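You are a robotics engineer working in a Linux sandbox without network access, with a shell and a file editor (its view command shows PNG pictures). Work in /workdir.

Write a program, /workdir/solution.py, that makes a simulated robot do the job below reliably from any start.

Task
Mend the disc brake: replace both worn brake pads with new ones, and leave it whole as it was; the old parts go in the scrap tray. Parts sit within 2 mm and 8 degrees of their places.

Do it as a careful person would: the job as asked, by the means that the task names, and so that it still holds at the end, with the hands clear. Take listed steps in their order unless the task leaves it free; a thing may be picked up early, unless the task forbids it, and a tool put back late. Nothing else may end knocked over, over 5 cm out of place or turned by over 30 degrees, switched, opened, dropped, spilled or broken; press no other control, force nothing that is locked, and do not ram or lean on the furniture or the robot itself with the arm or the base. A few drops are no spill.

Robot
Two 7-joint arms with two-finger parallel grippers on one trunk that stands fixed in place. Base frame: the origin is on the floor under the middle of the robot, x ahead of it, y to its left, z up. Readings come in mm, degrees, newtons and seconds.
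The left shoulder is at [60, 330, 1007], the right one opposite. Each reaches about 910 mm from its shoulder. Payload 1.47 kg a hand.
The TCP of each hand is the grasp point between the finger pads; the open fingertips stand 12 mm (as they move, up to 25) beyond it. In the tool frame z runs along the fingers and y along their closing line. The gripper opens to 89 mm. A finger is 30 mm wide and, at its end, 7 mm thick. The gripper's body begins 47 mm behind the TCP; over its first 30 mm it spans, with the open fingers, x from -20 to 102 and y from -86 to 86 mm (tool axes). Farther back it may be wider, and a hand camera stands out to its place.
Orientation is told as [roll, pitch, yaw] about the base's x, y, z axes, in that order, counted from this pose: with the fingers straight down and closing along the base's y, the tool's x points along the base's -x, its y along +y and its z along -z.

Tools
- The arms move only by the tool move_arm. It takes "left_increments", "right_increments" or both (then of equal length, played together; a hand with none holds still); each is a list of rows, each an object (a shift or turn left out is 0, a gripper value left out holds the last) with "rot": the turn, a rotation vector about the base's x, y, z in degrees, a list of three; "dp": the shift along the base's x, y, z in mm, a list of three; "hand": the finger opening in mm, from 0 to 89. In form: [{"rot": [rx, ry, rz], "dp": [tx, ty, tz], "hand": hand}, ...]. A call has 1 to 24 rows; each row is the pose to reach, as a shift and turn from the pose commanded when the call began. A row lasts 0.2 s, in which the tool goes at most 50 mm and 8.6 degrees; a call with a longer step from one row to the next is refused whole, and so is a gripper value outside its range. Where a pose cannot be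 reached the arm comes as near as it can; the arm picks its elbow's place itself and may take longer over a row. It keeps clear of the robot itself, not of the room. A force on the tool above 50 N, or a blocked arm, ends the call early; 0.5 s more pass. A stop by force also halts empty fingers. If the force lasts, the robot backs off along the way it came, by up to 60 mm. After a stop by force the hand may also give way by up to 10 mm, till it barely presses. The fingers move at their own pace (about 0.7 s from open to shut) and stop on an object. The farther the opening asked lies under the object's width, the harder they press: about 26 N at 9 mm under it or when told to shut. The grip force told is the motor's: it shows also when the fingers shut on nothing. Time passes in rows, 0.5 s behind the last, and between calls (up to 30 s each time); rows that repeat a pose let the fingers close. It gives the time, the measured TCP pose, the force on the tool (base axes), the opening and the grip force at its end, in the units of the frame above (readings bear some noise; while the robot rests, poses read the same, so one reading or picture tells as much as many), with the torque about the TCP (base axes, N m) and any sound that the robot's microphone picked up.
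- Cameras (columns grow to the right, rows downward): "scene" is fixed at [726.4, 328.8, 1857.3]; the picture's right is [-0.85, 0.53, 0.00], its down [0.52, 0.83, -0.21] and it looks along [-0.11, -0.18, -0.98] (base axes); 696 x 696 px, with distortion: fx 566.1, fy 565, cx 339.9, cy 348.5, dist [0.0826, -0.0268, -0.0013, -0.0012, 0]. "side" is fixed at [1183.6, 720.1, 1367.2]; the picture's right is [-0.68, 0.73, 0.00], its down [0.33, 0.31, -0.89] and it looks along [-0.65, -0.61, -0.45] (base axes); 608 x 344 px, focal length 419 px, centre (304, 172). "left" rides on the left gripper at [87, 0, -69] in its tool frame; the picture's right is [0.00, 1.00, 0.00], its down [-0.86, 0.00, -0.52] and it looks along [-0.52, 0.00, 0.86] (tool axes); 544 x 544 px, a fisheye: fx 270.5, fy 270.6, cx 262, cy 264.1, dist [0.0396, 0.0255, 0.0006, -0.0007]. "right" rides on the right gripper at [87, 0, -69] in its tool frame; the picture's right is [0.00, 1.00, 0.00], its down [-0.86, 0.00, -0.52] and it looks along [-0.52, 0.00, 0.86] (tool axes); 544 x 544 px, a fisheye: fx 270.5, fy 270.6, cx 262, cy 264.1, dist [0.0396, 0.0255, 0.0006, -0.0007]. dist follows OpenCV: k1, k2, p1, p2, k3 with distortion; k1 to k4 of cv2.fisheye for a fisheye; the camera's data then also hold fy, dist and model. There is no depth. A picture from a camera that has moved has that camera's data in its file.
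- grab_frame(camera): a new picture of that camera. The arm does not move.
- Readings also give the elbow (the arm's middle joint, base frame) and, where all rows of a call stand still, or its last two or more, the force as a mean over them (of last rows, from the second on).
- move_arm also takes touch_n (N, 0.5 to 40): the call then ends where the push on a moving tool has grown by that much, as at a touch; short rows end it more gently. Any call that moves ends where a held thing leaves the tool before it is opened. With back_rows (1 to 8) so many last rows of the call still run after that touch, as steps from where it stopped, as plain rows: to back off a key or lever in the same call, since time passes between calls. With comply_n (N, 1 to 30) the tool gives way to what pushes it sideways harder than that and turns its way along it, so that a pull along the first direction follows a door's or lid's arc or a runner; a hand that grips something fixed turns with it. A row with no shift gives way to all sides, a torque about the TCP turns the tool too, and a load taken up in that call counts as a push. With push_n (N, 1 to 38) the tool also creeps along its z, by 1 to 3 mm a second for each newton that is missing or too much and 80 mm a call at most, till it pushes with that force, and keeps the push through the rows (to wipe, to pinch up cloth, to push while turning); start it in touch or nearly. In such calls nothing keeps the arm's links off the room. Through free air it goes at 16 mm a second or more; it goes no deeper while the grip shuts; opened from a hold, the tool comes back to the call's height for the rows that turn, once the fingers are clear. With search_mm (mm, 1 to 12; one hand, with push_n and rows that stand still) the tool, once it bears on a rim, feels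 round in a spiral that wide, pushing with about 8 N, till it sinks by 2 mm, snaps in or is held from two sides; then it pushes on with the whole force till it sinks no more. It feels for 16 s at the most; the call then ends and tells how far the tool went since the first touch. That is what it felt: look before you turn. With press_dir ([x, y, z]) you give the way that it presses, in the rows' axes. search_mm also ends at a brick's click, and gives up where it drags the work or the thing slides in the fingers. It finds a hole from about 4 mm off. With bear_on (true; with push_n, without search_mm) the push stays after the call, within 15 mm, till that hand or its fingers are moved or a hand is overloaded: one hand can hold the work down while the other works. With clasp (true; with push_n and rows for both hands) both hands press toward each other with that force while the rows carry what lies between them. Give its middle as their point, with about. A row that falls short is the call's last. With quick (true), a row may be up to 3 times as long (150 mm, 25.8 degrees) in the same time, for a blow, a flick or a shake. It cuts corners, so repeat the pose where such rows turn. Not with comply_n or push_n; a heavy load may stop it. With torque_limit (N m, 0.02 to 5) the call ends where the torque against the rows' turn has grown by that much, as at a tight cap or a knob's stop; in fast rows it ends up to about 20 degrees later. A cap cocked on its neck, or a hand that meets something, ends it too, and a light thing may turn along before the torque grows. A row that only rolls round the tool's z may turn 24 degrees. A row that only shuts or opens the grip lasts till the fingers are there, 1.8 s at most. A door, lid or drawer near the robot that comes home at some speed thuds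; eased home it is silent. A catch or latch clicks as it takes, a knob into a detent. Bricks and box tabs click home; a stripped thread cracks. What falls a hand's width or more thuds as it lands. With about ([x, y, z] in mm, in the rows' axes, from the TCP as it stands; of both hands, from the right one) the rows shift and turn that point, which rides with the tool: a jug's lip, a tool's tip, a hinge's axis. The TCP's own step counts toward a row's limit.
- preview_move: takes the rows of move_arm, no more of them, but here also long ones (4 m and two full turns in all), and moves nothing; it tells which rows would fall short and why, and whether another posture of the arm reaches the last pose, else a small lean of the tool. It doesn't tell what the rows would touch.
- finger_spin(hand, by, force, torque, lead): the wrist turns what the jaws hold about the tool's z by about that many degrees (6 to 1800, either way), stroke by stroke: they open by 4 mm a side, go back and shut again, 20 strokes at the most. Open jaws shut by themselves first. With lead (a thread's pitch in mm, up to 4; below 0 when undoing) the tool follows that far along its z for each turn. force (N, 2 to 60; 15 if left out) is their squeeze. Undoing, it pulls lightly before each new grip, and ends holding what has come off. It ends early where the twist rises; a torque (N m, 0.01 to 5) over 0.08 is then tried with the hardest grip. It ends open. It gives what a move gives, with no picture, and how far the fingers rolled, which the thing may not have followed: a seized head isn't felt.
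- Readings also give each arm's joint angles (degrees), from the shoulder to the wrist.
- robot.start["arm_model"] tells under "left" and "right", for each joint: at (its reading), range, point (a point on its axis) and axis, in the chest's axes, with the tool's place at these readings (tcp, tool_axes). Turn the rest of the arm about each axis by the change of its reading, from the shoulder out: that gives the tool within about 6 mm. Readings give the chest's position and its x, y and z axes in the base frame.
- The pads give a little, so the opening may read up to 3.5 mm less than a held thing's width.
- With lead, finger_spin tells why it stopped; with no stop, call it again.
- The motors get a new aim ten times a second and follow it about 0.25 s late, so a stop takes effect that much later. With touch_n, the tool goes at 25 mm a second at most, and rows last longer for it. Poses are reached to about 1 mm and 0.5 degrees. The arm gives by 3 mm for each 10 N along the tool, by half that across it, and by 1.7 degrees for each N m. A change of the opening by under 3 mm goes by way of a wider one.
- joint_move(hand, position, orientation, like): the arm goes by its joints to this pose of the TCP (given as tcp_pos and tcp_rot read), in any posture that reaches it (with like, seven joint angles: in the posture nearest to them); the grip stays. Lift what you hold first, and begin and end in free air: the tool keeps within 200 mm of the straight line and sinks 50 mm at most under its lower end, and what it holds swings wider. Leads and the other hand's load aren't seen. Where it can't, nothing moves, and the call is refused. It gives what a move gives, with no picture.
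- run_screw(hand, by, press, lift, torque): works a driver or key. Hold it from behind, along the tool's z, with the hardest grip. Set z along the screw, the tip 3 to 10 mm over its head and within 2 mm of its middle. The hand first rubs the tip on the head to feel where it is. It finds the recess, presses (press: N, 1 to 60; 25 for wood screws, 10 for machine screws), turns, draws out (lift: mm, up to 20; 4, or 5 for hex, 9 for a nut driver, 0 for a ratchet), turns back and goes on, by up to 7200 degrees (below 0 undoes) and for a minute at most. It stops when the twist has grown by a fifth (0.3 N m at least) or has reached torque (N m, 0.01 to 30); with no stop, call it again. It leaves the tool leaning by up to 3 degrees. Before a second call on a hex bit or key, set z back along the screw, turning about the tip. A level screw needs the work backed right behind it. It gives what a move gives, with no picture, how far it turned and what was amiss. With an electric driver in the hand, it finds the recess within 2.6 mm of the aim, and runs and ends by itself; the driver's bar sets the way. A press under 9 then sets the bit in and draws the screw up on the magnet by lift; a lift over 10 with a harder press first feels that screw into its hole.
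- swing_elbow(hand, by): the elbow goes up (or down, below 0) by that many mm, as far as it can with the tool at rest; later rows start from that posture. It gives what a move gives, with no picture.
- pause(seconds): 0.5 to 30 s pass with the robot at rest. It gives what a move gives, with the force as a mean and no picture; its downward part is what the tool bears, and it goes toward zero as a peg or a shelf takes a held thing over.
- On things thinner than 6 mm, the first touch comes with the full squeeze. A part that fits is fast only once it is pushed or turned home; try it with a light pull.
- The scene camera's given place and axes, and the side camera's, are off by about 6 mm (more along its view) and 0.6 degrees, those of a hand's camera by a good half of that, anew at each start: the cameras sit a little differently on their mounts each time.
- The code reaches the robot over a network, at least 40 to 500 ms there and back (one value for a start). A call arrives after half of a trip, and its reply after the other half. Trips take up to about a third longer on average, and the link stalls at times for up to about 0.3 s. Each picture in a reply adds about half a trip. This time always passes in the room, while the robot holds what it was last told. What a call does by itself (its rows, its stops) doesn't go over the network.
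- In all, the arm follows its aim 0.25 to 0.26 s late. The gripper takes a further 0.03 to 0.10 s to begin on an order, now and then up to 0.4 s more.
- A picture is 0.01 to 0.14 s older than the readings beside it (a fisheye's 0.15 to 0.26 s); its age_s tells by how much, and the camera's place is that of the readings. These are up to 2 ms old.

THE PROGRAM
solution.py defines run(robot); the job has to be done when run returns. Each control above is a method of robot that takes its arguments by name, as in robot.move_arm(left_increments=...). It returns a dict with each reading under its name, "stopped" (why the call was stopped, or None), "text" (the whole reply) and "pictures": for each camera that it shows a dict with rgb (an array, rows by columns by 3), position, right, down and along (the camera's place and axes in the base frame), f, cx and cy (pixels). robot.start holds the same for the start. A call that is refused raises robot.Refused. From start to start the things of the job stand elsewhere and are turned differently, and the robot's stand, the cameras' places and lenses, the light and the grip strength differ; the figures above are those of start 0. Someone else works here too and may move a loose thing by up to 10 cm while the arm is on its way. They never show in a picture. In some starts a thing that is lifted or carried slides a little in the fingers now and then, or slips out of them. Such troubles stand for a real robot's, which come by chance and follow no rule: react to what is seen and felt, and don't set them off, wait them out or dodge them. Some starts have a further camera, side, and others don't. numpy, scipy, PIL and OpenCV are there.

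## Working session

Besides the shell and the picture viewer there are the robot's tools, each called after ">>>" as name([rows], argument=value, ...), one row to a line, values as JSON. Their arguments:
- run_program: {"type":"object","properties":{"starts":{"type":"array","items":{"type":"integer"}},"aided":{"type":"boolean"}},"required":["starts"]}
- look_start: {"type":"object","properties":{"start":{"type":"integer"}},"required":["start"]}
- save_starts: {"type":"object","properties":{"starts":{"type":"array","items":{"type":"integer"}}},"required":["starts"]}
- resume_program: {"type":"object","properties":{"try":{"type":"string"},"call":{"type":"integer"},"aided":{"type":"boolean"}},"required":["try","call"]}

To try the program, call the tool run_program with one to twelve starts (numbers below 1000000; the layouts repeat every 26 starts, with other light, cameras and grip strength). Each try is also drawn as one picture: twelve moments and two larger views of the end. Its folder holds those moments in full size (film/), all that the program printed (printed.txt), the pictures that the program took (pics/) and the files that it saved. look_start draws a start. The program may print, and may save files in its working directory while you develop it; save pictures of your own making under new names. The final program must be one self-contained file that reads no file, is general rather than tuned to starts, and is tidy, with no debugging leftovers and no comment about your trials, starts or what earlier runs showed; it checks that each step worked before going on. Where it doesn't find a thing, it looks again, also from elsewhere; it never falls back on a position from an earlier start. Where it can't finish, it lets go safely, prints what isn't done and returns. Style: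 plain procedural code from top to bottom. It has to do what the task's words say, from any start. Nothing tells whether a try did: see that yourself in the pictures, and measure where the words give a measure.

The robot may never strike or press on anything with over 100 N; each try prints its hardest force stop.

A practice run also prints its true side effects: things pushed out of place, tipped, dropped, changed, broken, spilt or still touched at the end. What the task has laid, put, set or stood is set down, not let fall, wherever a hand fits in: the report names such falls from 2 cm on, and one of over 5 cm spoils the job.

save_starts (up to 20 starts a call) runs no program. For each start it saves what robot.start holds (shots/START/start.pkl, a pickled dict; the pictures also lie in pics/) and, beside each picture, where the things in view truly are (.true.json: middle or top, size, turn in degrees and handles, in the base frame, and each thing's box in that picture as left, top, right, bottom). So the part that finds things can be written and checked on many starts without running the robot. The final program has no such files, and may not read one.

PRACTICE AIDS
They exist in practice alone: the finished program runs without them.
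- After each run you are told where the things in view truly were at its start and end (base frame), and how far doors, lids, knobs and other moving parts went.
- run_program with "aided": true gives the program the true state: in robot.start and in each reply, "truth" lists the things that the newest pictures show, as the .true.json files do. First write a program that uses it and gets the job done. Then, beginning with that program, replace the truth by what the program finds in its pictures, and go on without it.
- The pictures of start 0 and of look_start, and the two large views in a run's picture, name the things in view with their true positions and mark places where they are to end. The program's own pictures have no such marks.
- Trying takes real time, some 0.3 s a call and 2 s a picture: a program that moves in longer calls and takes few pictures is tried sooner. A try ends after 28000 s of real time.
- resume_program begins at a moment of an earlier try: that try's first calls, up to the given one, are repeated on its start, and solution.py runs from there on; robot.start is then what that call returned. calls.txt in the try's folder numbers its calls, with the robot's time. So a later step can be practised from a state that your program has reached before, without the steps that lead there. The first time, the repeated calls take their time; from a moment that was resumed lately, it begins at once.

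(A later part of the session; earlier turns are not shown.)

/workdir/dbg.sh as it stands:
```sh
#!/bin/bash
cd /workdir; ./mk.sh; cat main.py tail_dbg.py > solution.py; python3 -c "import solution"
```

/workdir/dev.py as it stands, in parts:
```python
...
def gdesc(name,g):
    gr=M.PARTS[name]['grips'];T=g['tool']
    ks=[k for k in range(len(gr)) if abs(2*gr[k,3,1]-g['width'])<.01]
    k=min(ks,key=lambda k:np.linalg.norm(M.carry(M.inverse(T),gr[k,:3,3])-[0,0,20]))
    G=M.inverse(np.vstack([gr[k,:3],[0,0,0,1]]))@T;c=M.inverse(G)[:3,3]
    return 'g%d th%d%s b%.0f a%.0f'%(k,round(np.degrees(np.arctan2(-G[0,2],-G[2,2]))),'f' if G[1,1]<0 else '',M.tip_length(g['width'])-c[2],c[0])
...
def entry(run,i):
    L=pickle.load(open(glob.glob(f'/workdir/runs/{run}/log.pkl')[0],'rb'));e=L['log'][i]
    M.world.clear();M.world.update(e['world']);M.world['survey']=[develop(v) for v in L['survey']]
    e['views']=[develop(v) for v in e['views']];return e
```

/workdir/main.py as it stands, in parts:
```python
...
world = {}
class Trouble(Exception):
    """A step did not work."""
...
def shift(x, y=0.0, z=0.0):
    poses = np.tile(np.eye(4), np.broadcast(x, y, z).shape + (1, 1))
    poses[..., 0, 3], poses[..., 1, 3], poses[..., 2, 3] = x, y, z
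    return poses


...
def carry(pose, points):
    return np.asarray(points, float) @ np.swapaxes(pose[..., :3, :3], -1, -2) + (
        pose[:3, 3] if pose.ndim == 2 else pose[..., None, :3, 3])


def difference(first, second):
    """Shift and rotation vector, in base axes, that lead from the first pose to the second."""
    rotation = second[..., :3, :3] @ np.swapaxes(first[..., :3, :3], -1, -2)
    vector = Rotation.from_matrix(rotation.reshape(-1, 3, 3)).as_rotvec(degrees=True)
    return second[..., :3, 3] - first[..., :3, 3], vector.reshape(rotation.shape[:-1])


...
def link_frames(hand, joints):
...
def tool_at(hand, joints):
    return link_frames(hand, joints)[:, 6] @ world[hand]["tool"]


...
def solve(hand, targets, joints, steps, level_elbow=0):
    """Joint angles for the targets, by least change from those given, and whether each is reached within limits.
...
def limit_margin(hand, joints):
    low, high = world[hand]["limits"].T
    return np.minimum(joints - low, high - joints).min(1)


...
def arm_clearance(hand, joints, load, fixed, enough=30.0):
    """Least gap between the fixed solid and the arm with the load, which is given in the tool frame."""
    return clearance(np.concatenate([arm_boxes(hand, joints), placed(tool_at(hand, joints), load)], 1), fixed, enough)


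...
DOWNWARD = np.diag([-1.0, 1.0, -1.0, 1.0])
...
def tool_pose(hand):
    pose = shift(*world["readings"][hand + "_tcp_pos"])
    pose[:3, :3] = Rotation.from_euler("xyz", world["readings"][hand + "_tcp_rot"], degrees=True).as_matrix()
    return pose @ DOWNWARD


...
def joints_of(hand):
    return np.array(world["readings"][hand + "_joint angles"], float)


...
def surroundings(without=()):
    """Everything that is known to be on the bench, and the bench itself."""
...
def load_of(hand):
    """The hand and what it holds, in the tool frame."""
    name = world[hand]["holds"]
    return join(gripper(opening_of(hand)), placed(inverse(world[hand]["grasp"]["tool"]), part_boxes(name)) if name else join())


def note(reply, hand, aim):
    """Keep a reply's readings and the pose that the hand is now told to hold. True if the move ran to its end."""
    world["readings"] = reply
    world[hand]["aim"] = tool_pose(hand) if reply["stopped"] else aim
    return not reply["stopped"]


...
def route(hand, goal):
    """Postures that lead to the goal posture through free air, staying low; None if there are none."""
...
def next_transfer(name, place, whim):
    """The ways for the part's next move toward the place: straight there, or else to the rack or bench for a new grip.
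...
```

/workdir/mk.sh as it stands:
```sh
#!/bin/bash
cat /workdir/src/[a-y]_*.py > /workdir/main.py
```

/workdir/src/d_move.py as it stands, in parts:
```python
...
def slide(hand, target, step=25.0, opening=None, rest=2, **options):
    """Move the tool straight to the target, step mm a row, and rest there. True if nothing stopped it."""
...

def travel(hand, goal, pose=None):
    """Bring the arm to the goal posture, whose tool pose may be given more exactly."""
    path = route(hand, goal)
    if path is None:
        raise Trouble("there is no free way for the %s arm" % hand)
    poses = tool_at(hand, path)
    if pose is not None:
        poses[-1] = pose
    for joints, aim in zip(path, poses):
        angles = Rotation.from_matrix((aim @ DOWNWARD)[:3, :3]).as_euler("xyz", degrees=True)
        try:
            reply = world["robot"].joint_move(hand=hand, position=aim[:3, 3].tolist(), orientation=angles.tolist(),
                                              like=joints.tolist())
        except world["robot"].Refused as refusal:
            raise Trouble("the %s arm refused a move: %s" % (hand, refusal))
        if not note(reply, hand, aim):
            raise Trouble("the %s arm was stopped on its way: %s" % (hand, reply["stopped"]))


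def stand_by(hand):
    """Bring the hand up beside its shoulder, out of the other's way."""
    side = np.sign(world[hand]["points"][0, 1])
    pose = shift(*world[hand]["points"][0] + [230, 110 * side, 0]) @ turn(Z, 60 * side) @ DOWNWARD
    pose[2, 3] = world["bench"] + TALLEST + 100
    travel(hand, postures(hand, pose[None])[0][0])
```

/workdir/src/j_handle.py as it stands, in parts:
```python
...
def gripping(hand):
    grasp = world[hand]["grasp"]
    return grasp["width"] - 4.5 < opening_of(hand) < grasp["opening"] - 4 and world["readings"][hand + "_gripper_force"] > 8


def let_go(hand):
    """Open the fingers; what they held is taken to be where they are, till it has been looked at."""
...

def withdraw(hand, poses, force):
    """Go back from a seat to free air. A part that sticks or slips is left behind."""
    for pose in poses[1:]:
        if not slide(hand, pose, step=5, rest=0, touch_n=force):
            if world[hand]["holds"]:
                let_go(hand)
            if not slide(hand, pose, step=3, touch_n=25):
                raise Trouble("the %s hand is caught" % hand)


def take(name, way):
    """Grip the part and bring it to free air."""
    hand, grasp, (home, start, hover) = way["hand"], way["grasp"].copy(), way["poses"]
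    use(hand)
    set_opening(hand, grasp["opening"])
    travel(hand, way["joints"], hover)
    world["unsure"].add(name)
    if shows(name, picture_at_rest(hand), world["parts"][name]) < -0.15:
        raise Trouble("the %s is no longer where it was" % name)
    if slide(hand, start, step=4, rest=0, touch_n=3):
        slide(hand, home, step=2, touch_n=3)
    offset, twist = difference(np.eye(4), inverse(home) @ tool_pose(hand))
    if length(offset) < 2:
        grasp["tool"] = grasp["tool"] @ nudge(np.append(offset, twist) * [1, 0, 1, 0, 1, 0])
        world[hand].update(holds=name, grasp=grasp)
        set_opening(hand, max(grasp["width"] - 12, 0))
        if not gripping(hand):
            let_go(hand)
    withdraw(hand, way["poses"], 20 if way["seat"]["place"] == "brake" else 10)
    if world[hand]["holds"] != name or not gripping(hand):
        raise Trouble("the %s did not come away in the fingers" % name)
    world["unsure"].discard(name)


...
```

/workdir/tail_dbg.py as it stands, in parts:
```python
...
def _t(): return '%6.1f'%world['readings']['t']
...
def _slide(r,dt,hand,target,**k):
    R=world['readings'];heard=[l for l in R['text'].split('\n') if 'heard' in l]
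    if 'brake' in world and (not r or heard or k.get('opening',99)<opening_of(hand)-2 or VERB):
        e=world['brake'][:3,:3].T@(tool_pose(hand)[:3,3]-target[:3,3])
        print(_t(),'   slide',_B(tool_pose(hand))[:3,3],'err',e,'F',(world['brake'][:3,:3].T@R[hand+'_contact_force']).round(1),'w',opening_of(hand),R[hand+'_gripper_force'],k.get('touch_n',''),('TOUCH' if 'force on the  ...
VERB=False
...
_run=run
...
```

View /workdir/runs/021_start6/film.png

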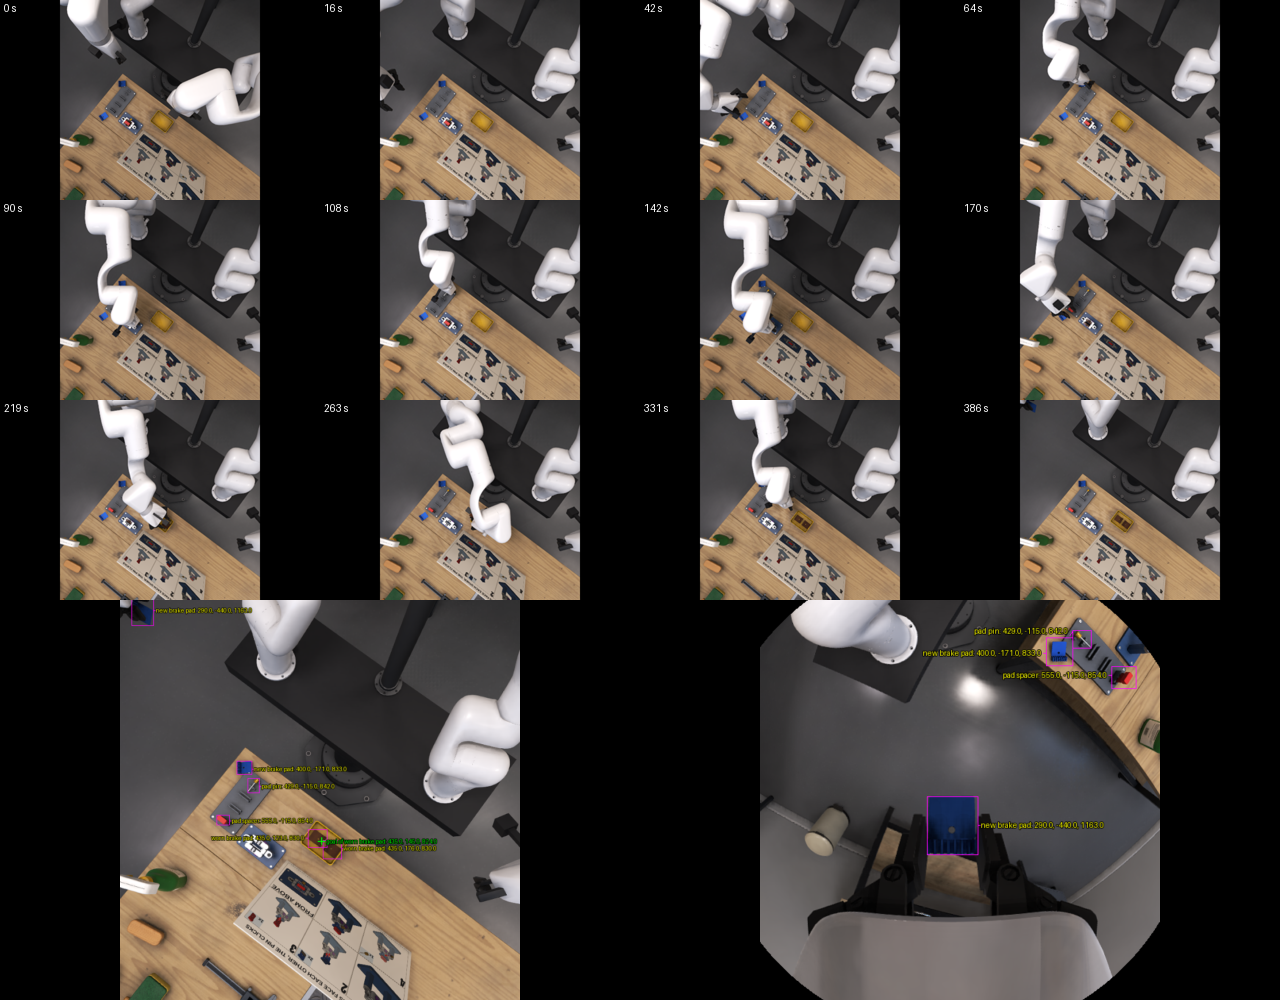

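```bash
cd /workdir; cat > t37.py <<'E'
from dev import *
L=pickle.load(open('runs/021_start6/log.pkl','rb'));e=entry('021_start6',len(L['log'])-1);W=M.world;n='first new pad'
W['unsure']=set()
t,p=M.next_transfer(n,'brake',0);print(gdesc(n,p['grasp']))
h='right';print(t['joints'],p['joints'],M.limit_margin(h,np.array([t['joints'],p['joints']])),W[h]['limits'].T)
W[h].update(holds=n,grasp=p['grasp']);W['readings'][h+'_joint angles']=t['joints'];W['readings'][h+'_gripper_width']=34
r=M.route(h,p['joints']);print(r);T=M.tool_at(h,np.vstack([t['joints'],r]));print(T[:,:3,3],T[:,:3,2],T[:,:3,0])
F=M.link_frames(h,r[-1:]);print([M.carry(F[0,i],W[h]['points'][i]) for i in (1,3,5)])
E
python3 t37.py
```

```text
g0 th45f b4 a-10
[ 67.51  12.31   0.43 123.41 -55.66  67.8  131.27] [ 28.37  -7.02   0.01 145.25 -88.71  19.74 -70.34] [33.73 14.75] [[-165. -106. -165.   37. -165.  -85. -165.]
 [ 165.  108.  165.  160.  165.  168.  165.]]
[[ 60.72   5.59  -4.98 128.57 -60.96  60.93 124.58]
 [ 28.37  -7.02   0.01 145.25 -88.71  19.74 -70.34]]
[[ 378.81   17.71  894.78]
 [ 445.13  -43.12  919.78]
 [ 482.49 -115.05  907.66]] [[ 0.67 -0.39 -0.64]
 [ 0.67 -0.39 -0.64]
 [ 0.71 -0.   -0.71]] [[ 0.55 -0.31  0.77]
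 [ 0.55 -0.31  0.77]
 [-0.71  0.   -0.71]]
[array([  59.93, -329.91, 1006.9 ]), array([  74.28, -322.1 , 1304.1 ]), array([ 325.87, -186.23, 1100.28])]
```

```bash
cd /workdir; cat main.py > solution.py; cat >> solution.py <<'E'

def run(robot):
    import pickle
    np.set_printoptions(precision=2,suppress=True,linewidth=200)
    L=pickle.load(open('/workdir/runs/021_start6/log.pkl','rb'));world.update(L['world'])
    world['robot']=robot;world['readings']=robot.pause(seconds=0.5);h='right';world[h]['aim']=tool_pose(h)
    print(joints_of(h),tool_pose(h)[:3,3],limit_margin(h,joints_of(h)[None]))
    goal=np.array([ 28.37,-7.02,0.01,145.25,-88.71,19.74,-70.34]);start=joints_of(h)
    def jm(j,like=True,up=0):
        aim=shift(0,0,up)@tool_at(h,j[None])[0];ang=Rotation.from_matrix((aim@DOWNWARD)[:3,:3]).as_euler("xyz",degrees=True)
        try:
            r=robot.joint_move(hand=h,position=aim[:3,3].tolist(),orientation=ang.tolist(),**({'like':j.tolist()} if like else {}));note(r,h,aim);print('ok',j,joints_of(h));return True
        except robot.Refused as e: print('refused',j,e);return False
    G=tool_at(h,goal[None])[0];o,t=difference(tool_pose(h),G)
    print(robot.preview_move(right_increments=[{'dp':(o*s).tolist(),'rot':(t*s).tolist()} for s in (.25,.5,.75,1)])['text'])
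    jm(goal)
    for s in np.linspace(.1,1,10): jm(start+s*(goal-start),up=40)
    jm(goal)
    save=robot.grab_frame(camera='scene');robot.grab_frame(camera='side')
E
```

```text
(no output)
```

>>> resume_program(try="021_start6", call=195)

```text
start 6: the program ran to its end; ended at 371 s after 16 calls; force stops 1, the hardest at 69 N; side effects: br new is still touched; picture: runs/022_start6/film.png
truly, at the start (base frame, mm): pad spacer middle [550.0, 10.0, 920.0], turned -90.0 degrees; new brake pad middle [400.0, -171.0, 833.0], turned 40.0 degrees; new brake pad middle [612.0, -136.0, 827.0], turned 74.0 degrees; pad pin middle [544.0, 10.0, 915.0], turned -90.0 degrees; worn brake pad middle [560.0, 10.0, 911.0], turned -90.0 degrees; worn brake pad middle [540.0, 10.0, 911.0], turned 90.0 degrees; scrap top [435.0, 145.0, 824.0], turned -90.0 degrees; scrap tray middle [435.0, 145.0, 835.0], turned -90.0 degrees; leaflet middle [626.0, 304.0, 953.0], turned -89.0 degrees
truly, at the end (base frame, mm): pad spacer middle [549.0, 10.0, 920.0], turned -88.0 degrees; new brake pad middle [400.0, -171.0, 833.0], turned 40.0 degrees; new brake pad middle [505.0, -116.0, 884.0], turned 89.0 degrees; pad pin middle [542.0, 10.0, 915.0], turned -90.0 degrees; worn brake pad middle [560.0, 10.0, 911.0], turned -90.0 degrees; worn brake pad middle [540.0, 10.0, 911.0], turned 90.0 degrees; scrap top [435.0, 145.0, 824.0], turned -90.0 degrees; scrap tray middle [435.0, 145.0, 835.0], turned -90.0 degrees; spray bottle middle [770.0, -140.0, 932.0], turned 110.0 degrees; spray bottle trigger middle [780.0, -169.0, 1000.0], turned to -0.0 degrees (shut 0.0, open 20.0); parts brush middle [910.0, -90.0, 837.0], turned -80.0 degrees; leaflet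 middle [626.0, 304.0, 953.0], turned -89.0 degrees
truly, parts that move: spray bottle trigger turns from 0 (shut) to 20 (open) degrees: -0 at the start, -0 to -0 on the way, -0 at the end; sliding jaw slides from 0 (shut) to 125 (open) mm: 0 at the start, 0 to 0 on the way, 0 at the end
[ 60.6   5.6  -4.8 128.4 -61.   60.9 124.9] [445.5 -41.9 920.5] [31.6]
every row is in reach
refused [ 28.37  -7.02   0.01 145.25 -88.71  19.74 -70.34] it found no way there; nothing moved
ok [ 57.38   4.34  -4.32 130.09 -63.77  56.78 105.38] [ 58.9   0.2  -5.2 128.6 -60.9  60.1 100.2]
ok [ 54.15   3.08  -3.84 131.77 -66.54  52.67  85.85] [ 57.1  -1.4  -6.3 130.6 -62.9  55.4  80. ]
ok [ 50.93   1.81  -3.36 133.46 -69.31  48.55  66.33] [ 55.6  -2.5  -7.3 132.2 -65.2  51.6  60.2]
ok [ 47.71   0.55  -2.88 135.14 -72.08  44.44  46.8 ] [ 54.2  -4.   -8.5 134.1 -67.4  47.4  40.2]
ok [ 44.48  -0.71  -2.4  136.82 -74.85  40.32  27.28] [ 52.8  -5.4 -10.  135.7 -69.1  43.3  19.6]
ok [ 41.26  -1.97  -1.91 138.51 -77.63  36.2    7.76] [ 51.6  -7.1 -11.3 137.8 -71.2  39.2  -0.4]
ok [ 38.04  -3.23  -1.43 140.19 -80.4   32.09 -11.77] [ 50.5  -8.7 -12.9 139.7 -73.2  35.3 -20.8]
ok [ 34.82  -4.5   -0.95 141.88 -83.17  27.97 -31.29] [ 44.5  -9.8  -9.6 141.5 -74.   31.1 -41.8]
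ok [ 31.59  -5.76  -0.47 143.56 -85.94  23.86 -50.82] [ 43.7 -11.6 -11.4 143.7 -76.6  27.2 -61.9]
ok [ 28.37  -7.02   0.01 145.25 -88.71  19.74 -70.34] [ 39.3 -13.2  -9.8 145.9 -76.3  22.8 -84.3]
ok [ 28.37  -7.02   0.01 145.25 -88.71  19.74 -70.34] [ 28.   -7.1   0.6 145.3 -88.6  20.1 -70.4]
```

View /workdir/runs/022_start6/film.png

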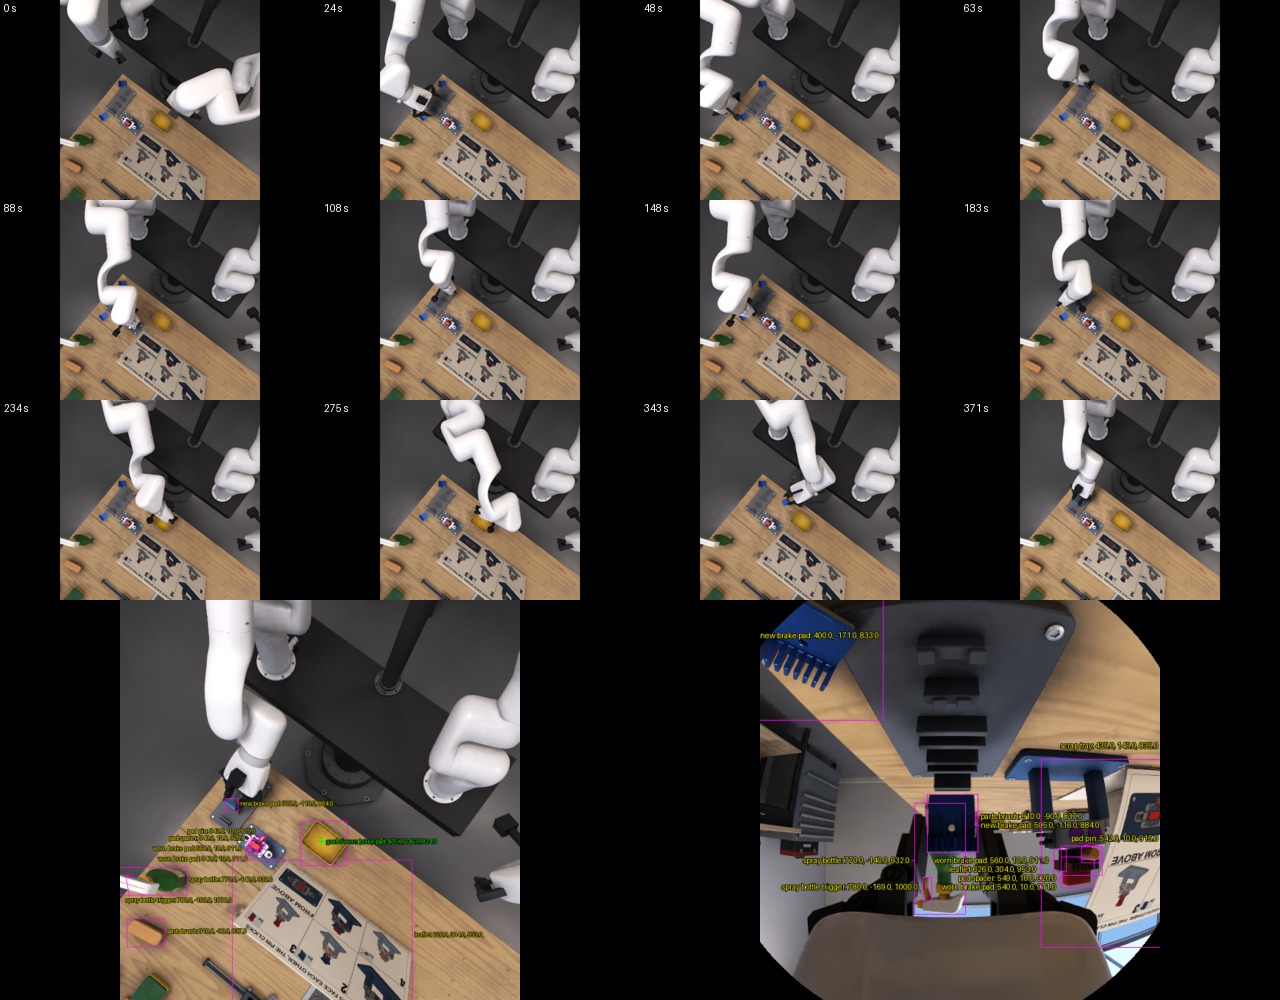

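```bash
cd /workdir; ls runs/022_start6 runs/022_start6/film runs/022_start6/pics | head -60; paste <(sed -n 55,110p runs/021_start6/calls.txt) <(sed -n 55,110p runs/022_start6/calls.txt) | awk '{printf "%s %s %s %s | ", $1,$2,$4,$6}'
```

```text
runs/022_start6:
calls.txt
film
film.png
pics
printed.txt
solution.py

runs/022_start6/film:
00_0s.png
01_24s.png
02_48s.png
03_63s.png
04_88s.png
05_108s.png
06_148s.png
07_183s.png
08_234s.png
09_275s.png
10_343s.png
11_371s.png

runs/022_start6/pics:
247_scene.json
247_scene.png
248_side.json
248_side.png
55 94.8 move_arm 92.2 | 56 96.5 joint_move 93.9 | 57 97.7 pause 95.1 | 58 97.8 grab_frame 95.3 | 59 101.4 move_arm 98.8 | 60 103.7 move_arm 102.0 | 61 104.6 move_arm 102.9 | 62 105.7 move_arm 104.0 | 63 107.6 move_arm 105.4 | 64 108.9 move_arm 106.6 | 65 110.0 move_arm 107.6 | 66 111.7 move_arm 109.3 | 67 113.4 joint_move 110.9 | 68 114.5 pause 112.0 | 69 114.7 grab_frame 112.1 | 70 117.1 joint_move 114.5 | 71 118.3 pause 115.7 | 72 118.4 grab_frame 115.8 | 73 121.7 joint_move 119.1 | 74 122.9 pause 120.2 | 75 123.1 grab_frame 120.4 | 76 131.7 move_arm 129.2 | 77 133.9 joint_move 131.3 | 78 135.0 pause 132.5 | 79 135.2 grab_frame 132.7 | 80 136.9 move_arm 134.3 | 81 142.2 move_arm 139.6 | 82 143.4 move_arm 140.8 | 83 145.9 move_arm 142.5 | 84 147.2 move_arm 144.1 | 85 148.2 joint_move 145.4 | 86 149.5 joint_move 146.8 | 87 150.7 pause 147.9 | 88 150.9 grab_frame 148.0 | 89 153.1 move_arm 150.2 | 90 158.6 move_arm 155.7 | 91 159.9 move_arm 157.0 | 92 161.5 move_arm 158.6 | 93 162.8 move_arm 159.9 | 94 164.4 joint_move 161.6 | 95 165.6 pause 162.8 | 96 165.8 grab_frame 163.0 | 97 168.3 joint_move 165.4 | 98 169.4 pause 166.6 | 99 169.6 grab_frame 166.7 | 100 173.1 joint_move 170.2 | 101 174.3 pause 171.4 | 102 174.5 grab_frame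 171.6 | 103 186.1 move_arm 183.2 | 104 188.7 joint_move 185.7 | 105 189.9 pause 186.9 | 106 190.1 grab_frame 187.1 | 107 191.7 move_arm 188.9 | 108 197.2 move_arm 194.4 | 109 198.5 move_arm 195.6 | 110 201.0 move_arm 197.2 | 
```

```bash
cd /workdir; paste <(sed -n 1,56p runs/021_start6/calls.txt) <(sed -n 1,56p runs/022_start6/calls.txt) | tail -12; head -3 runs/022_start6/calls.txt
```

```text
45 74.3 s pause	45 73.3 s pause
46 74.5 s grab_frame	46 73.5 s grab_frame
47 78.5 s move_arm	47 77.5 s move_arm
48 81.2 s joint_move	48 80.1 s joint_move
49 82.4 s pause	49 81.3 s pause
50 82.6 s grab_frame	50 81.5 s grab_frame
51 84.3 s move_arm	51 83.2 s move_arm
52 89.6 s move_arm	52 88.4 s move_arm
53 90.9 s move_arm	53 89.6 s move_arm
54 93.3 s move_arm	54 90.9 s move_arm
55 94.8 s move_arm	55 92.2 s move_arm
56 96.5 s joint_move	56 93.9 s joint_move
1 3.2 s joint_move
2 3.4 s grab_frame
3 5.8 s joint_move
```

```bash
cd /workdir; cat main.py > solution.py; cat >> solution.py <<'E'

def run(robot):
    import pickle
    np.set_printoptions(precision=1,suppress=True,linewidth=200)
    L=pickle.load(open('/workdir/runs/021_start6/log.pkl','rb'));world.update(L['world'])
    world['robot']=robot;world['readings']=robot.pause(seconds=0.5);h='right';world[h]['aim']=tool_pose(h)
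    goal=np.array([ 28.37,-7.02,0.01,145.25,-88.71,19.74,-70.34]);start=joints_of(h)
    def jm(j,tag=''):
        aim=tool_at(h,j[None])[0];ang=Rotation.from_matrix((aim@DOWNWARD)[:3,:3]).as_euler("xyz",degrees=True)
        a=joints_of(h);js=np.linspace(a,j,40);c=arm_clearance(h,js,load_of(h),surroundings(),60).min()
        try:
            r=robot.joint_move(hand=h,position=aim[:3,3].tolist(),orientation=ang.tolist(),like=j.tolist());note(r,h,aim)
            if tag: print(tag,'ok','clear %.0f'%c,'dev',joints_of(h)-j)
            return True
        except robot.Refused as e: print(tag,'refused','clear %.0f'%c,e);return False
    def up(j,z): return solve(h,shift(0,0,z)@tool_at(h,j[None]),j[None],10)[0][0]
    def trial(a,b,tag):
        if np.abs(joints_of(h)-a).max()>1 and not jm(a): print('no start')
        if jm(b,tag): jm(a)
    for s in (.5,.8,.9,.95): trial(start,start+s*(goal-start),'share %.2f'%s)
    s2=up(start,60);g2=up(goal,60)
    trial(s2,g2,'both up 60')
    s3=up(start,140)
    for d in (170,185,220,270): trial(s3,s3-d*np.eye(7)[6],'j7 %d'%d)
E
```

```text
(no output)
```

>>> resume_program(try="021_start6", call=195)

```text
start 6: the program ran to its end; ended at 421 s after 24 calls; force stops 0; side effects: br new is still touched; picture: runs/023_start6/film.png
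truly, at the start (base frame, mm): pad spacer middle [550.0, 10.0, 920.0], turned -90.0 degrees; new brake pad middle [400.0, -171.0, 833.0], turned 40.0 degrees; new brake pad middle [612.0, -136.0, 827.0], turned 74.0 degrees; pad pin middle [544.0, 10.0, 915.0], turned -90.0 degrees; worn brake pad middle [560.0, 10.0, 911.0], turned -90.0 degrees; worn brake pad middle [540.0, 10.0, 911.0], turned 90.0 degrees; scrap top [435.0, 145.0, 824.0], turned -90.0 degrees; scrap tray middle [435.0, 145.0, 835.0], turned -90.0 degrees; leaflet middle [626.0, 304.0, 953.0], turned -89.0 degrees
truly, at the end (base frame, mm): pad spacer middle [549.0, 10.0, 920.0], turned -88.0 degrees; new brake pad middle [400.0, -171.0, 833.0], turned 40.0 degrees; new brake pad middle [468.0, -55.0, 1039.0], turned -121.0 degrees; pad pin middle [542.0, 10.0, 915.0], turned -90.0 degrees; worn brake pad middle [560.0, 10.0, 911.0], turned -90.0 degrees; worn brake pad middle [540.0, 10.0, 911.0], turned 90.0 degrees; scrap top [435.0, 145.0, 824.0], turned -90.0 degrees; scrap tray middle [435.0, 145.0, 835.0], turned -90.0 degrees; spray bottle trigger middle [780.0, -169.0, 1000.0], turned to -0.0 degrees (shut 0.0, open 20.0); spray bottle middle [770.0, -140.0, 932.0], turned 110.0 degrees; leaflet middle [626.0, 304.0, 953.0], turned -89.0 degrees
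truly, parts that move: spray bottle trigger turns from 0 (shut) to 20 (open) degrees: -0 at the start, -0 to -0 on the way, -0 at the end
share 0.50 ok clear 28 dev [ 6.4 -0.1 -6.3  0.1 -0.4  0.2  0.5]
share 0.80 ok clear 21 dev [-0.6 -0.   0.7  0.  -0.1  0.1  0.3]
share 0.90 ok clear 21 dev [ 4.7  0.1 -4.5 -0.1  0.4  0.5 -0.6]
share 0.95 refused clear 21 it found no way there; nothing moved
both up 60 ok clear 38 dev [ 1.6 -0.1 -1.6 -0.  -0.6  0.5  0.5]
j7 170 ok clear 60 dev [ 4.  -0.1 -3.8  0.1 -0.4  0.4  0. ]
j7 185 ok clear 60 dev [ 0.5 -0.2 -0.5  0.1 -0.  -0.   0. ]
j7 220 refused clear 60 it found no way there; nothing moved
j7 270 refused clear 60 it found no way there; nothing moved
```

```bash
cd /workdir; python3 - <<'E'
p='src/d_move.py';s=open(p).read()
a=s.index('def travel');b=s.index('def stand_by')
s=s[:a]+'''def hop(hand, joints, aim=None, halvings=3):
    """Go straight to the posture by the joints; a long or refused move is made in halves."""
    start, aim = joints_of(hand), tool_at(hand, joints[None])[0] if aim is None else aim
    angles = Rotation.from_matrix((aim @ DOWNWARD)[:3, :3]).as_euler("xyz", degrees=True)
    if np.abs(joints - start).max() < 160:
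        try:
            reply = world["robot"].joint_move(hand=hand, position=aim[:3, 3].tolist(), orientation=angles.tolist(),
                                              like=joints.tolist())
            if not note(reply, hand, aim):
                raise Trouble("the %s arm was stopped on its way: %s" % (hand, reply["stopped"]))
            return
        except world["robot"].Refused as refusal:
            if halvings <= 0:
                raise Trouble("the %s arm refused a move: %s" % (hand, refusal))
    hop(hand, (start + joints) / 2, None, halvings - 1)
    hop(hand, joints, aim, halvings - 1)


def travel(hand, goal, pose=None):
    """Bring the arm to the goal posture, whose tool pose may be given more exactly."""
    path = route(hand, goal)
    if path is None:
        raise Trouble("there is no free way for the %s arm" % hand)
    for joints in path[:-1]:
        hop(hand, joints)
    hop(hand, goal, pose)


'''+s[b:]
open(p,'w').write(s)
p='src/j_handle.py';s=open(p).read()
a=s.index('def withdraw');b=s.index('def take(')
s=s[:a]+'''def withdraw(hand, poses, force):
    """Go back from a seat to free air. A part that sticks at three tries, or slips, is left behind."""
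    for pose in poses[1:]:
        for attempt in range(6):
            if slide(hand, pose, step=3 if attempt else 5, rest=0, touch_n=force + 2 * attempt):
                break
            if world[hand]["holds"] and (attempt == 2 or not gripping(hand)):
                let_go(hand)
        else:
            raise Trouble("the %s hand is caught" % hand)


'''+s[b:]
open(p,'w').write(s)
p='tail_dbg.py';s=open(p).read()
s=s.replace("('TOUCH' if 'force on the tool change' in str(R['stopped']) else str(R['stopped'])[:150])","str(R['stopped']).replace('the force on the tool changed by','TOUCH').replace('stopped in ','').replace(' hand)',')')[:90]")
s=s.replace("def run(robot):\n    try: _run(robot)","""class _Proxy:
    def __init__(s,r): s.r=r
    def __getattr__(s,k): return getattr(s.r,k)
    def joint_move(s,**k):
        try: return s.r.joint_move(**k)
        except s.r.Refused as e: print(_t(),'REFUSED',joints_of(k['hand']).round(),np.round(k['like']),e);raise
def run(robot):
    try: _run(_Proxy(robot))""")
open(p,'w').write(s)
E
./dbg.sh
```

```text
(no output)
```

>>> run_program(starts=[6])

```text
start 6: the program ran to its end; ended at 711 s after 413 calls; force stops 0; side effects: none; picture: runs/024_start6/film.png
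truly, at the start (base frame, mm): pad spacer middle [550.0, 10.0, 920.0], turned -90.0 degrees; new brake pad middle [400.0, -171.0, 833.0], turned 40.0 degrees; new brake pad middle [612.0, -136.0, 827.0], turned 74.0 degrees; pad pin middle [544.0, 10.0, 915.0], turned -90.0 degrees; worn brake pad middle [560.0, 10.0, 911.0], turned -90.0 degrees; worn brake pad middle [540.0, 10.0, 911.0], turned 90.0 degrees; scrap top [435.0, 145.0, 824.0], turned -90.0 degrees; scrap tray middle [435.0, 145.0, 835.0], turned -90.0 degrees; leaflet middle [626.0, 304.0, 953.0], turned -89.0 degrees
truly, at the end (base frame, mm): pad spacer middle [551.0, 10.0, 920.0], turned -90.0 degrees; new brake pad middle [559.0, 10.0, 911.0], turned -90.0 degrees; new brake pad middle [541.0, 10.0, 911.0], turned 90.0 degrees; pad pin middle [544.0, 10.0, 915.0], turned -90.0 degrees; worn brake pad middle [434.0, 175.0, 830.0], turned -1.0 degrees; worn brake pad middle [435.0, 125.0, 830.0], turned -179.0 degrees; scrap top [435.0, 144.0, 824.0], turned -90.0 degrees
truly, parts that move: spray bottle trigger turns from 0 (shut) to 20 (open) degrees: -0 at the start, -0 to -0 on the way, -0 at the end; sliding jaw slides from 0 (shut) to 125 (open) mm: 0 at the start, 0 to 0 on the way, 0 at the end
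 commanded pose now lies on the row's line, 
 645.2    slide [-46.75  -0.58 117.14] err [-15.82  -0.2   -0.1 ] F [ 0.8  1.5 -0.4] w 10.7 27.7 5.25 row 7 (right): TOUCH as much as was asked; the commanded pose now lies on the row's line, 
 649.2    slide [-46.75  -0.18 117.74] err [-15.82   0.2   -0.7 ] F [ 2.6  2.3 -3.3] w 10.7 28.3 5.5 row 7 (right): TOUCH as much as was asked; the commanded pose now lies on the row's line, 
 652.9    slide [-48.05  -0.58 118.54] err [-17.12   0.4    0.7 ] F [ 0.1  2.7 -2.3] w 10.7 27.7 5.75 row 5 (right): TOUCH as much as was asked; the commanded pose now lies on the row's line, 
 657.1    slide [-46.95  -0.58 118.34] err [-16.02  -0.8    0.5 ] F [ 2.9  3.1 -0.7] w 10.7 27.8 6.0 row 8 (right): TOUCH as much as was asked; the commanded pose now lies on the row's line, 
 661.2    slide [-46.55  -0.38 117.34] err [-15.62   0.6    0.1 ] F [ 2.   3.2 -0.9] w 10.7 27.9 6.25 row 7 (right): TOUCH as much as was asked; the commanded pose now lies on the row's line, 
 665.4    slide [-46.45  -0.58 117.74] err [-15.52   0.4   -0.7 ] F [ 2.1  3.9 -1.8] w 10.7 27.4 6.5 row 8 (right): TOUCH as much as was asked; the commanded pose now lies on the row's line, 
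 669.5    slide [-46.35  -0.48 118.44] err [-15.42  -0.7   -0.  ] F [ 1.   0.5 -0.7] w 10.7 27.9 6.75 row 7 (right): TOUCH as much as was asked; the commanded pose now lies on the row's line, 
 673.6    slide [-45.85  -0.18 117.24] err [-14.92  -0.4    0.  ] F [ 1.6  1.3 -0.8] w 10.5 27.6 7.0 row 8 (right): TOUCH as much as was asked; the commanded pose now lies on the row's line, 
 677.5    slide [-47.15   0.02 118.74] err [-16.22   0.4   -0.3 ] F [-0.4  0.2 -2.5] w 10.5 27.7 7.25 row 6 (right): TOUCH as much as was asked; the commanded pose now lies on the row's line, 
 681.9    slide [-45.95   0.02 116.94] err [-15.02   0.4    0.3 ] F [ 0.5  0.4 -0.3] w 10.5 28.5 7.5 row 9 (right): TOUCH as much as was asked; the commanded pose now lies on the row's line, 
 686.1    slide [-45.55  -0.08 118.04] err [-14.62  -0.9    0.2 ] F [ 0.2  1.1 -0.1] w 11.0 27.8 7.75 row 8 (right): TOUCH as much as was asked; the commanded pose now lies on the row's line, 
 690.3    slide [-44.55  -0.67 117.74] err [-13.62   0.91  -0.1 ] F [ 3.4  3.1 -0.6] w 11.0 27.6 8.0 row 8 (right): TOUCH as much as was asked; the commanded pose now lies on the row's line, 
 698.0    slide [-33.25  -0.65 117.64] err [-5.82  0.93  0.4 ] F [-6.7  2.5  0.6] w 11.0 28.2 18  heard: snap
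 705.0   shows pin 0.53
END  710.7
```

```bash
cd /workdir; sed -n '/PLAN first new/,$p' runs/024_start6/printed.txt | sed 's/row \([0-9]*\) (right): TOUCH as much.*/r\1 T/' | head -n -13 | cut -c1-150; ls -la --time-style=full-iso runs/024_start6/pics | awk 'NR>3 && /png/ {print substr($7,1,8),$9}' | awk 'NR%8==0' | tr '\n' ' '
```

```text
 281.0 PLAN first new pad -> bench right g0 th105f b2 a7 [-131.31  -15.64    3.92] x[-0.08  0.04  1.  ] z[-0.86  0.5  -0.09] cpu4
 294.0   shows first new pad 0.83
 301.9    slide [  81.13 -151.74   29.74] err [ 0.16 -0.65  0.32] F [-0.6  0.3 -0.7] w 34.2 27.8  
 316.0   hold first new pad [ 0.43 -0.41 -0.19] rot-1.0 lead [ 0.49  0.19 -0.68] q0.99 q0 0.98 cpu1
 322.0    slide [-166.46    4.2    30.34] err [-0.2  -0.25  6.62] F [0.1 0.4 0.4] w 34.2 27.8 2.5 r9 T
 339.5   locate first new pad [-130.66  -16.1     4.06] x[-0.09  0.06  0.99] z[-0.86  0.49 -0.1 ] q1.06 cpu2
 339.5 PLAN first new pad -> rack right g0 th45f b4 a-10 [ -39.97 -125.06    8.  ] x[-1.  0.  0.] z[0. 0. 1.] cpu0
 349.1   shows first new pad 0.91
 355.2    slide [-171.76    8.39   27.74] err [-0.26  0.87  0.98] F [-0.3  0.3 -0.3] w 34.1 27.6  
 366.8   hold first new pad [ 0.79 -0.54  0.89] rot-2.9 lead [ 1.63 -0.55 -0.42] q1.13 q0 0.95 cpu1
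 371.7    slide [ -68.02 -125.12   65.04] err [ 0.37 -0.08 14.4 ] F [-0.3 -0.   0.1] w 34.1 27.9 3.5 r9 T
 377.8    slide [ -68.32 -125.12   53.44] err [ 0.07 -0.08  2.8 ] F [ 0.8 -0.7  0.6] w 34.1 27.7 3.75 r16 T
 394.1   locate first new pad [ -38.94 -125.38    8.38] x[-1.   -0.01 -0.07] z[-0.07  0.01  1.  ] q1.03 cpu2
 394.1 PLAN first new pad -> brake right g5 th0 b0 a5 [-4.5  0.  70. ] x[-1.  0.  0.] z[0. 0. 1.] cpu1
 401.6   shows first new pad 0.97
 407.8    slide [ -47.92 -124.38   55.84] err [ 0.02  0.71 -0.75] F [-0.4 -0.3  1.1] w 34.1 28.6  
 414.3   hold first new pad [ 0.23 -0.5   0.09] rot2.5 lead [1.44 0.5  0.19] q0.69 q0 0.69 cpu1
 420.5    slide [-10.65   0.29 148.94] err [-0.26  0.29 33.67] F [ 1.3 -0.3  0.4] w 34.1 27.9 3.5 r16 T
 437.4   shows first new pad 0.42
 437.4 PLAN second new pad -> rack right g0 th45f b1 a-10 [ -39.97 -125.06    8.  ] x[-1.  0.  0.] z[0. 0. 1.] cpu0
 445.9   shows second new pad 0.97
 452.0    slide [-129.27 -205.33   27.24] err [-0.55  1.4   0.44] F [-0.3  0.8  0.2] w 34.1 27.7  
 461.9   hold second new pad [ 1.27 -0.88  0.32] rot-1.8 lead [ 0.31 -0.88 -0.62] q1.04 q0 1.01 cpu1
 467.1    slide [ -70.52 -124.92   65.74] err [-1.09  0.11 15.03] F [-0.4 -0.3  0. ] w 34.1 28.1 3.5 r9 T
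 470.4    slide [ -68.52 -124.62   68.34] err [ 0.91  0.42 17.63] F [-0.2 -0.6  0. ] w 34.1 27.9 3.75 r3 T
 474.7    slide [ -70.51 -125.62   65.54] err [-0.63 -0.59 14.83] F [-0.4 -0.3  1.1] w 34.1 28.1 4.0 r8 T
 478.3    slide [ -68.52 -124.72   68.24] err [ 0.46  0.32 17.53] F [-0.6  0.8  1.7] w 34.1 28.5 4.25 r5 T
 484.6    slide [ -69.62 -124.42   53.64] err [0.71 0.61 2.93] F [-0.2  0.2  0.5] w 34.1 27.5 4.5 r18 T
 501.0   locate second new pad [ -39.38 -125.06    8.33] x[-1.   -0.01 -0.06] z[-0.06  0.01  1.  ] q1.01 cpu2
 501.0 PLAN second new pad -> brake right g0 th0 b8 a7 [ 4.5  0.  70. ] x[1. 0. 0.] z[0. 0. 1.] cpu1
 508.4   shows second new pad 0.97
 514.6    slide [ -54.92 -124.69   61.24] err [0.23 0.19 0.  ] F [0.8 0.  1.9] w 34.1 27.7  
 523.7   hold second new pad [ 0.02 -0.34  0.65] rot2.1 lead [-1.25 -0.35 -0.17] q0.67 q0 0.67 cpu1
 530.0    slide [ 17.05   0.14 154.84] err [-0.08  0.14 33.83] F [-1.  -0.   0.7] w 34.1 27.7 3.5 r16 T
 539.8    slide [ 16.65   0.34 124.04] err [-0.48  0.34  3.03] F [ 0.2 -0.5  0.4] w 34.1 27.5 3.75 r7 T
 546.1   shows second new pad 0.21
 546.1 PLAN spacer -> brake right g0 th0f b4 a0 [ 0.  0. 74.] x[1. 0. 0.] z[0. 0. 1.] cpu1
 554.6   shows spacer 0.85
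 561.1    slide [   4.99 -126.68   74.34] err [ 0.02 -0.95 -0.04] F [-0.5  0.9  0.5] w 27.8 27.9  
 567.7   hold spacer [-1.04 -0.84  0.8 ] rot-0.3 lead [-1.32  0.85 -0.8 ] q0.99 q0 0.95 cpu1
 579.1    slide [  0.45  -0.19 139.94] err [ 0.52 -0.19  2.5 ] F [ 0.2  0.2 -0.1] w 27.8 27.6 3.5 r15 T
 585.7   shows spacer 0.77
 585.7 PLAN pin -> brake right g0 th0f b1 a10 [-17.5   0.   95. ] x[1. 0. 0.] z[0. 0. 1.] cpu0
 591.5   shows pin 0.57
 597.2    slide [-148.02 -124.17   44.54] err [ 0.39  0.3  -0.28] F [ 0.7 -2.5  0.8] w 10.7 28.0  
 602.7   hold pin [ 0.   -0.29 -1.24] rot0.0 lead [-0.    0.29  1.24] q0.71 q0 0.67 cpu1
 607.8    slide [-68.75  -0.02 119.34] err [-37.82  -0.02   0.34] F [-0.4 -0.3  0. ] w 10.7 28.2 3.5 r7 T
 611.6    slide [-68.55   1.08 119.34] err [-37.63   1.08   0.34] F [-0.5  0.7  0.2] w 10.7 27.5 3.75 r6 T
 618.6    slide [-47.75  -0.38 117.84] err [-16.82  -0.38  -0.56] F [ 1.   2.2 -1. ] w 10.7 28.6 4.0 r21 T
 622.1    slide [-48.35  -0.18 117.74] err [-17.42   0.2   -0.1 ] F [ 0.7  0.9 -0.3] w 10.3 28.0 3.75 r4 T
 625.9    slide [-47.95  -0.48 117.84] err [-17.02  -0.1    0.6 ] F [ 1.5  2.2 -0.2] w 10.7 28.4 4.0 r6 T
 629.7    slide [-47.45  -0.08 117.84] err [-16.52   0.3   -0.6 ] F [ 0.7  1.7 -0.8] w 10.7 28.1 4.25 r6 T
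 633.5    slide [-48.35  -0.28 118.04] err [-17.42   0.7    0.2 ] F [ 1.2  2.5 -0.3] w 10.7 28.1 4.5 r6 T
 637.1    slide [-48.95  -0.68 118.34] err [-18.02  -0.9    0.5 ] F [-0.   0.6 -0.6] w 10.7 27.8 4.75 r5 T
 641.2    slide [-46.75   0.12 117.04] err [-15.82   0.5   -0.8 ] F [ 0.9  1.8 -0.5] w 10.6 27.6 5.0 r7 T
 645.2    slide [-46.75  -0.58 117.14] err [-15.82  -0.2   -0.1 ] F [ 0.8  1.5 -0.4] w 10.7 27.7 5.25 r7 T
 649.2    slide [-46.75  -0.18 117.74] err [-15.82   0.2   -0.7 ] F [ 2.6  2.3 -3.3] w 10.7 28.3 5.5 r7 T
00:00:00 013_right.png 00:00:00 046_right.png 00:00:00 090_right.png 00:00:00 147_right.png 00:00:00 192_right.png 00:00:00 251_right.png 00:00:00 321_right.png 00:00:00 377_right.png 
```

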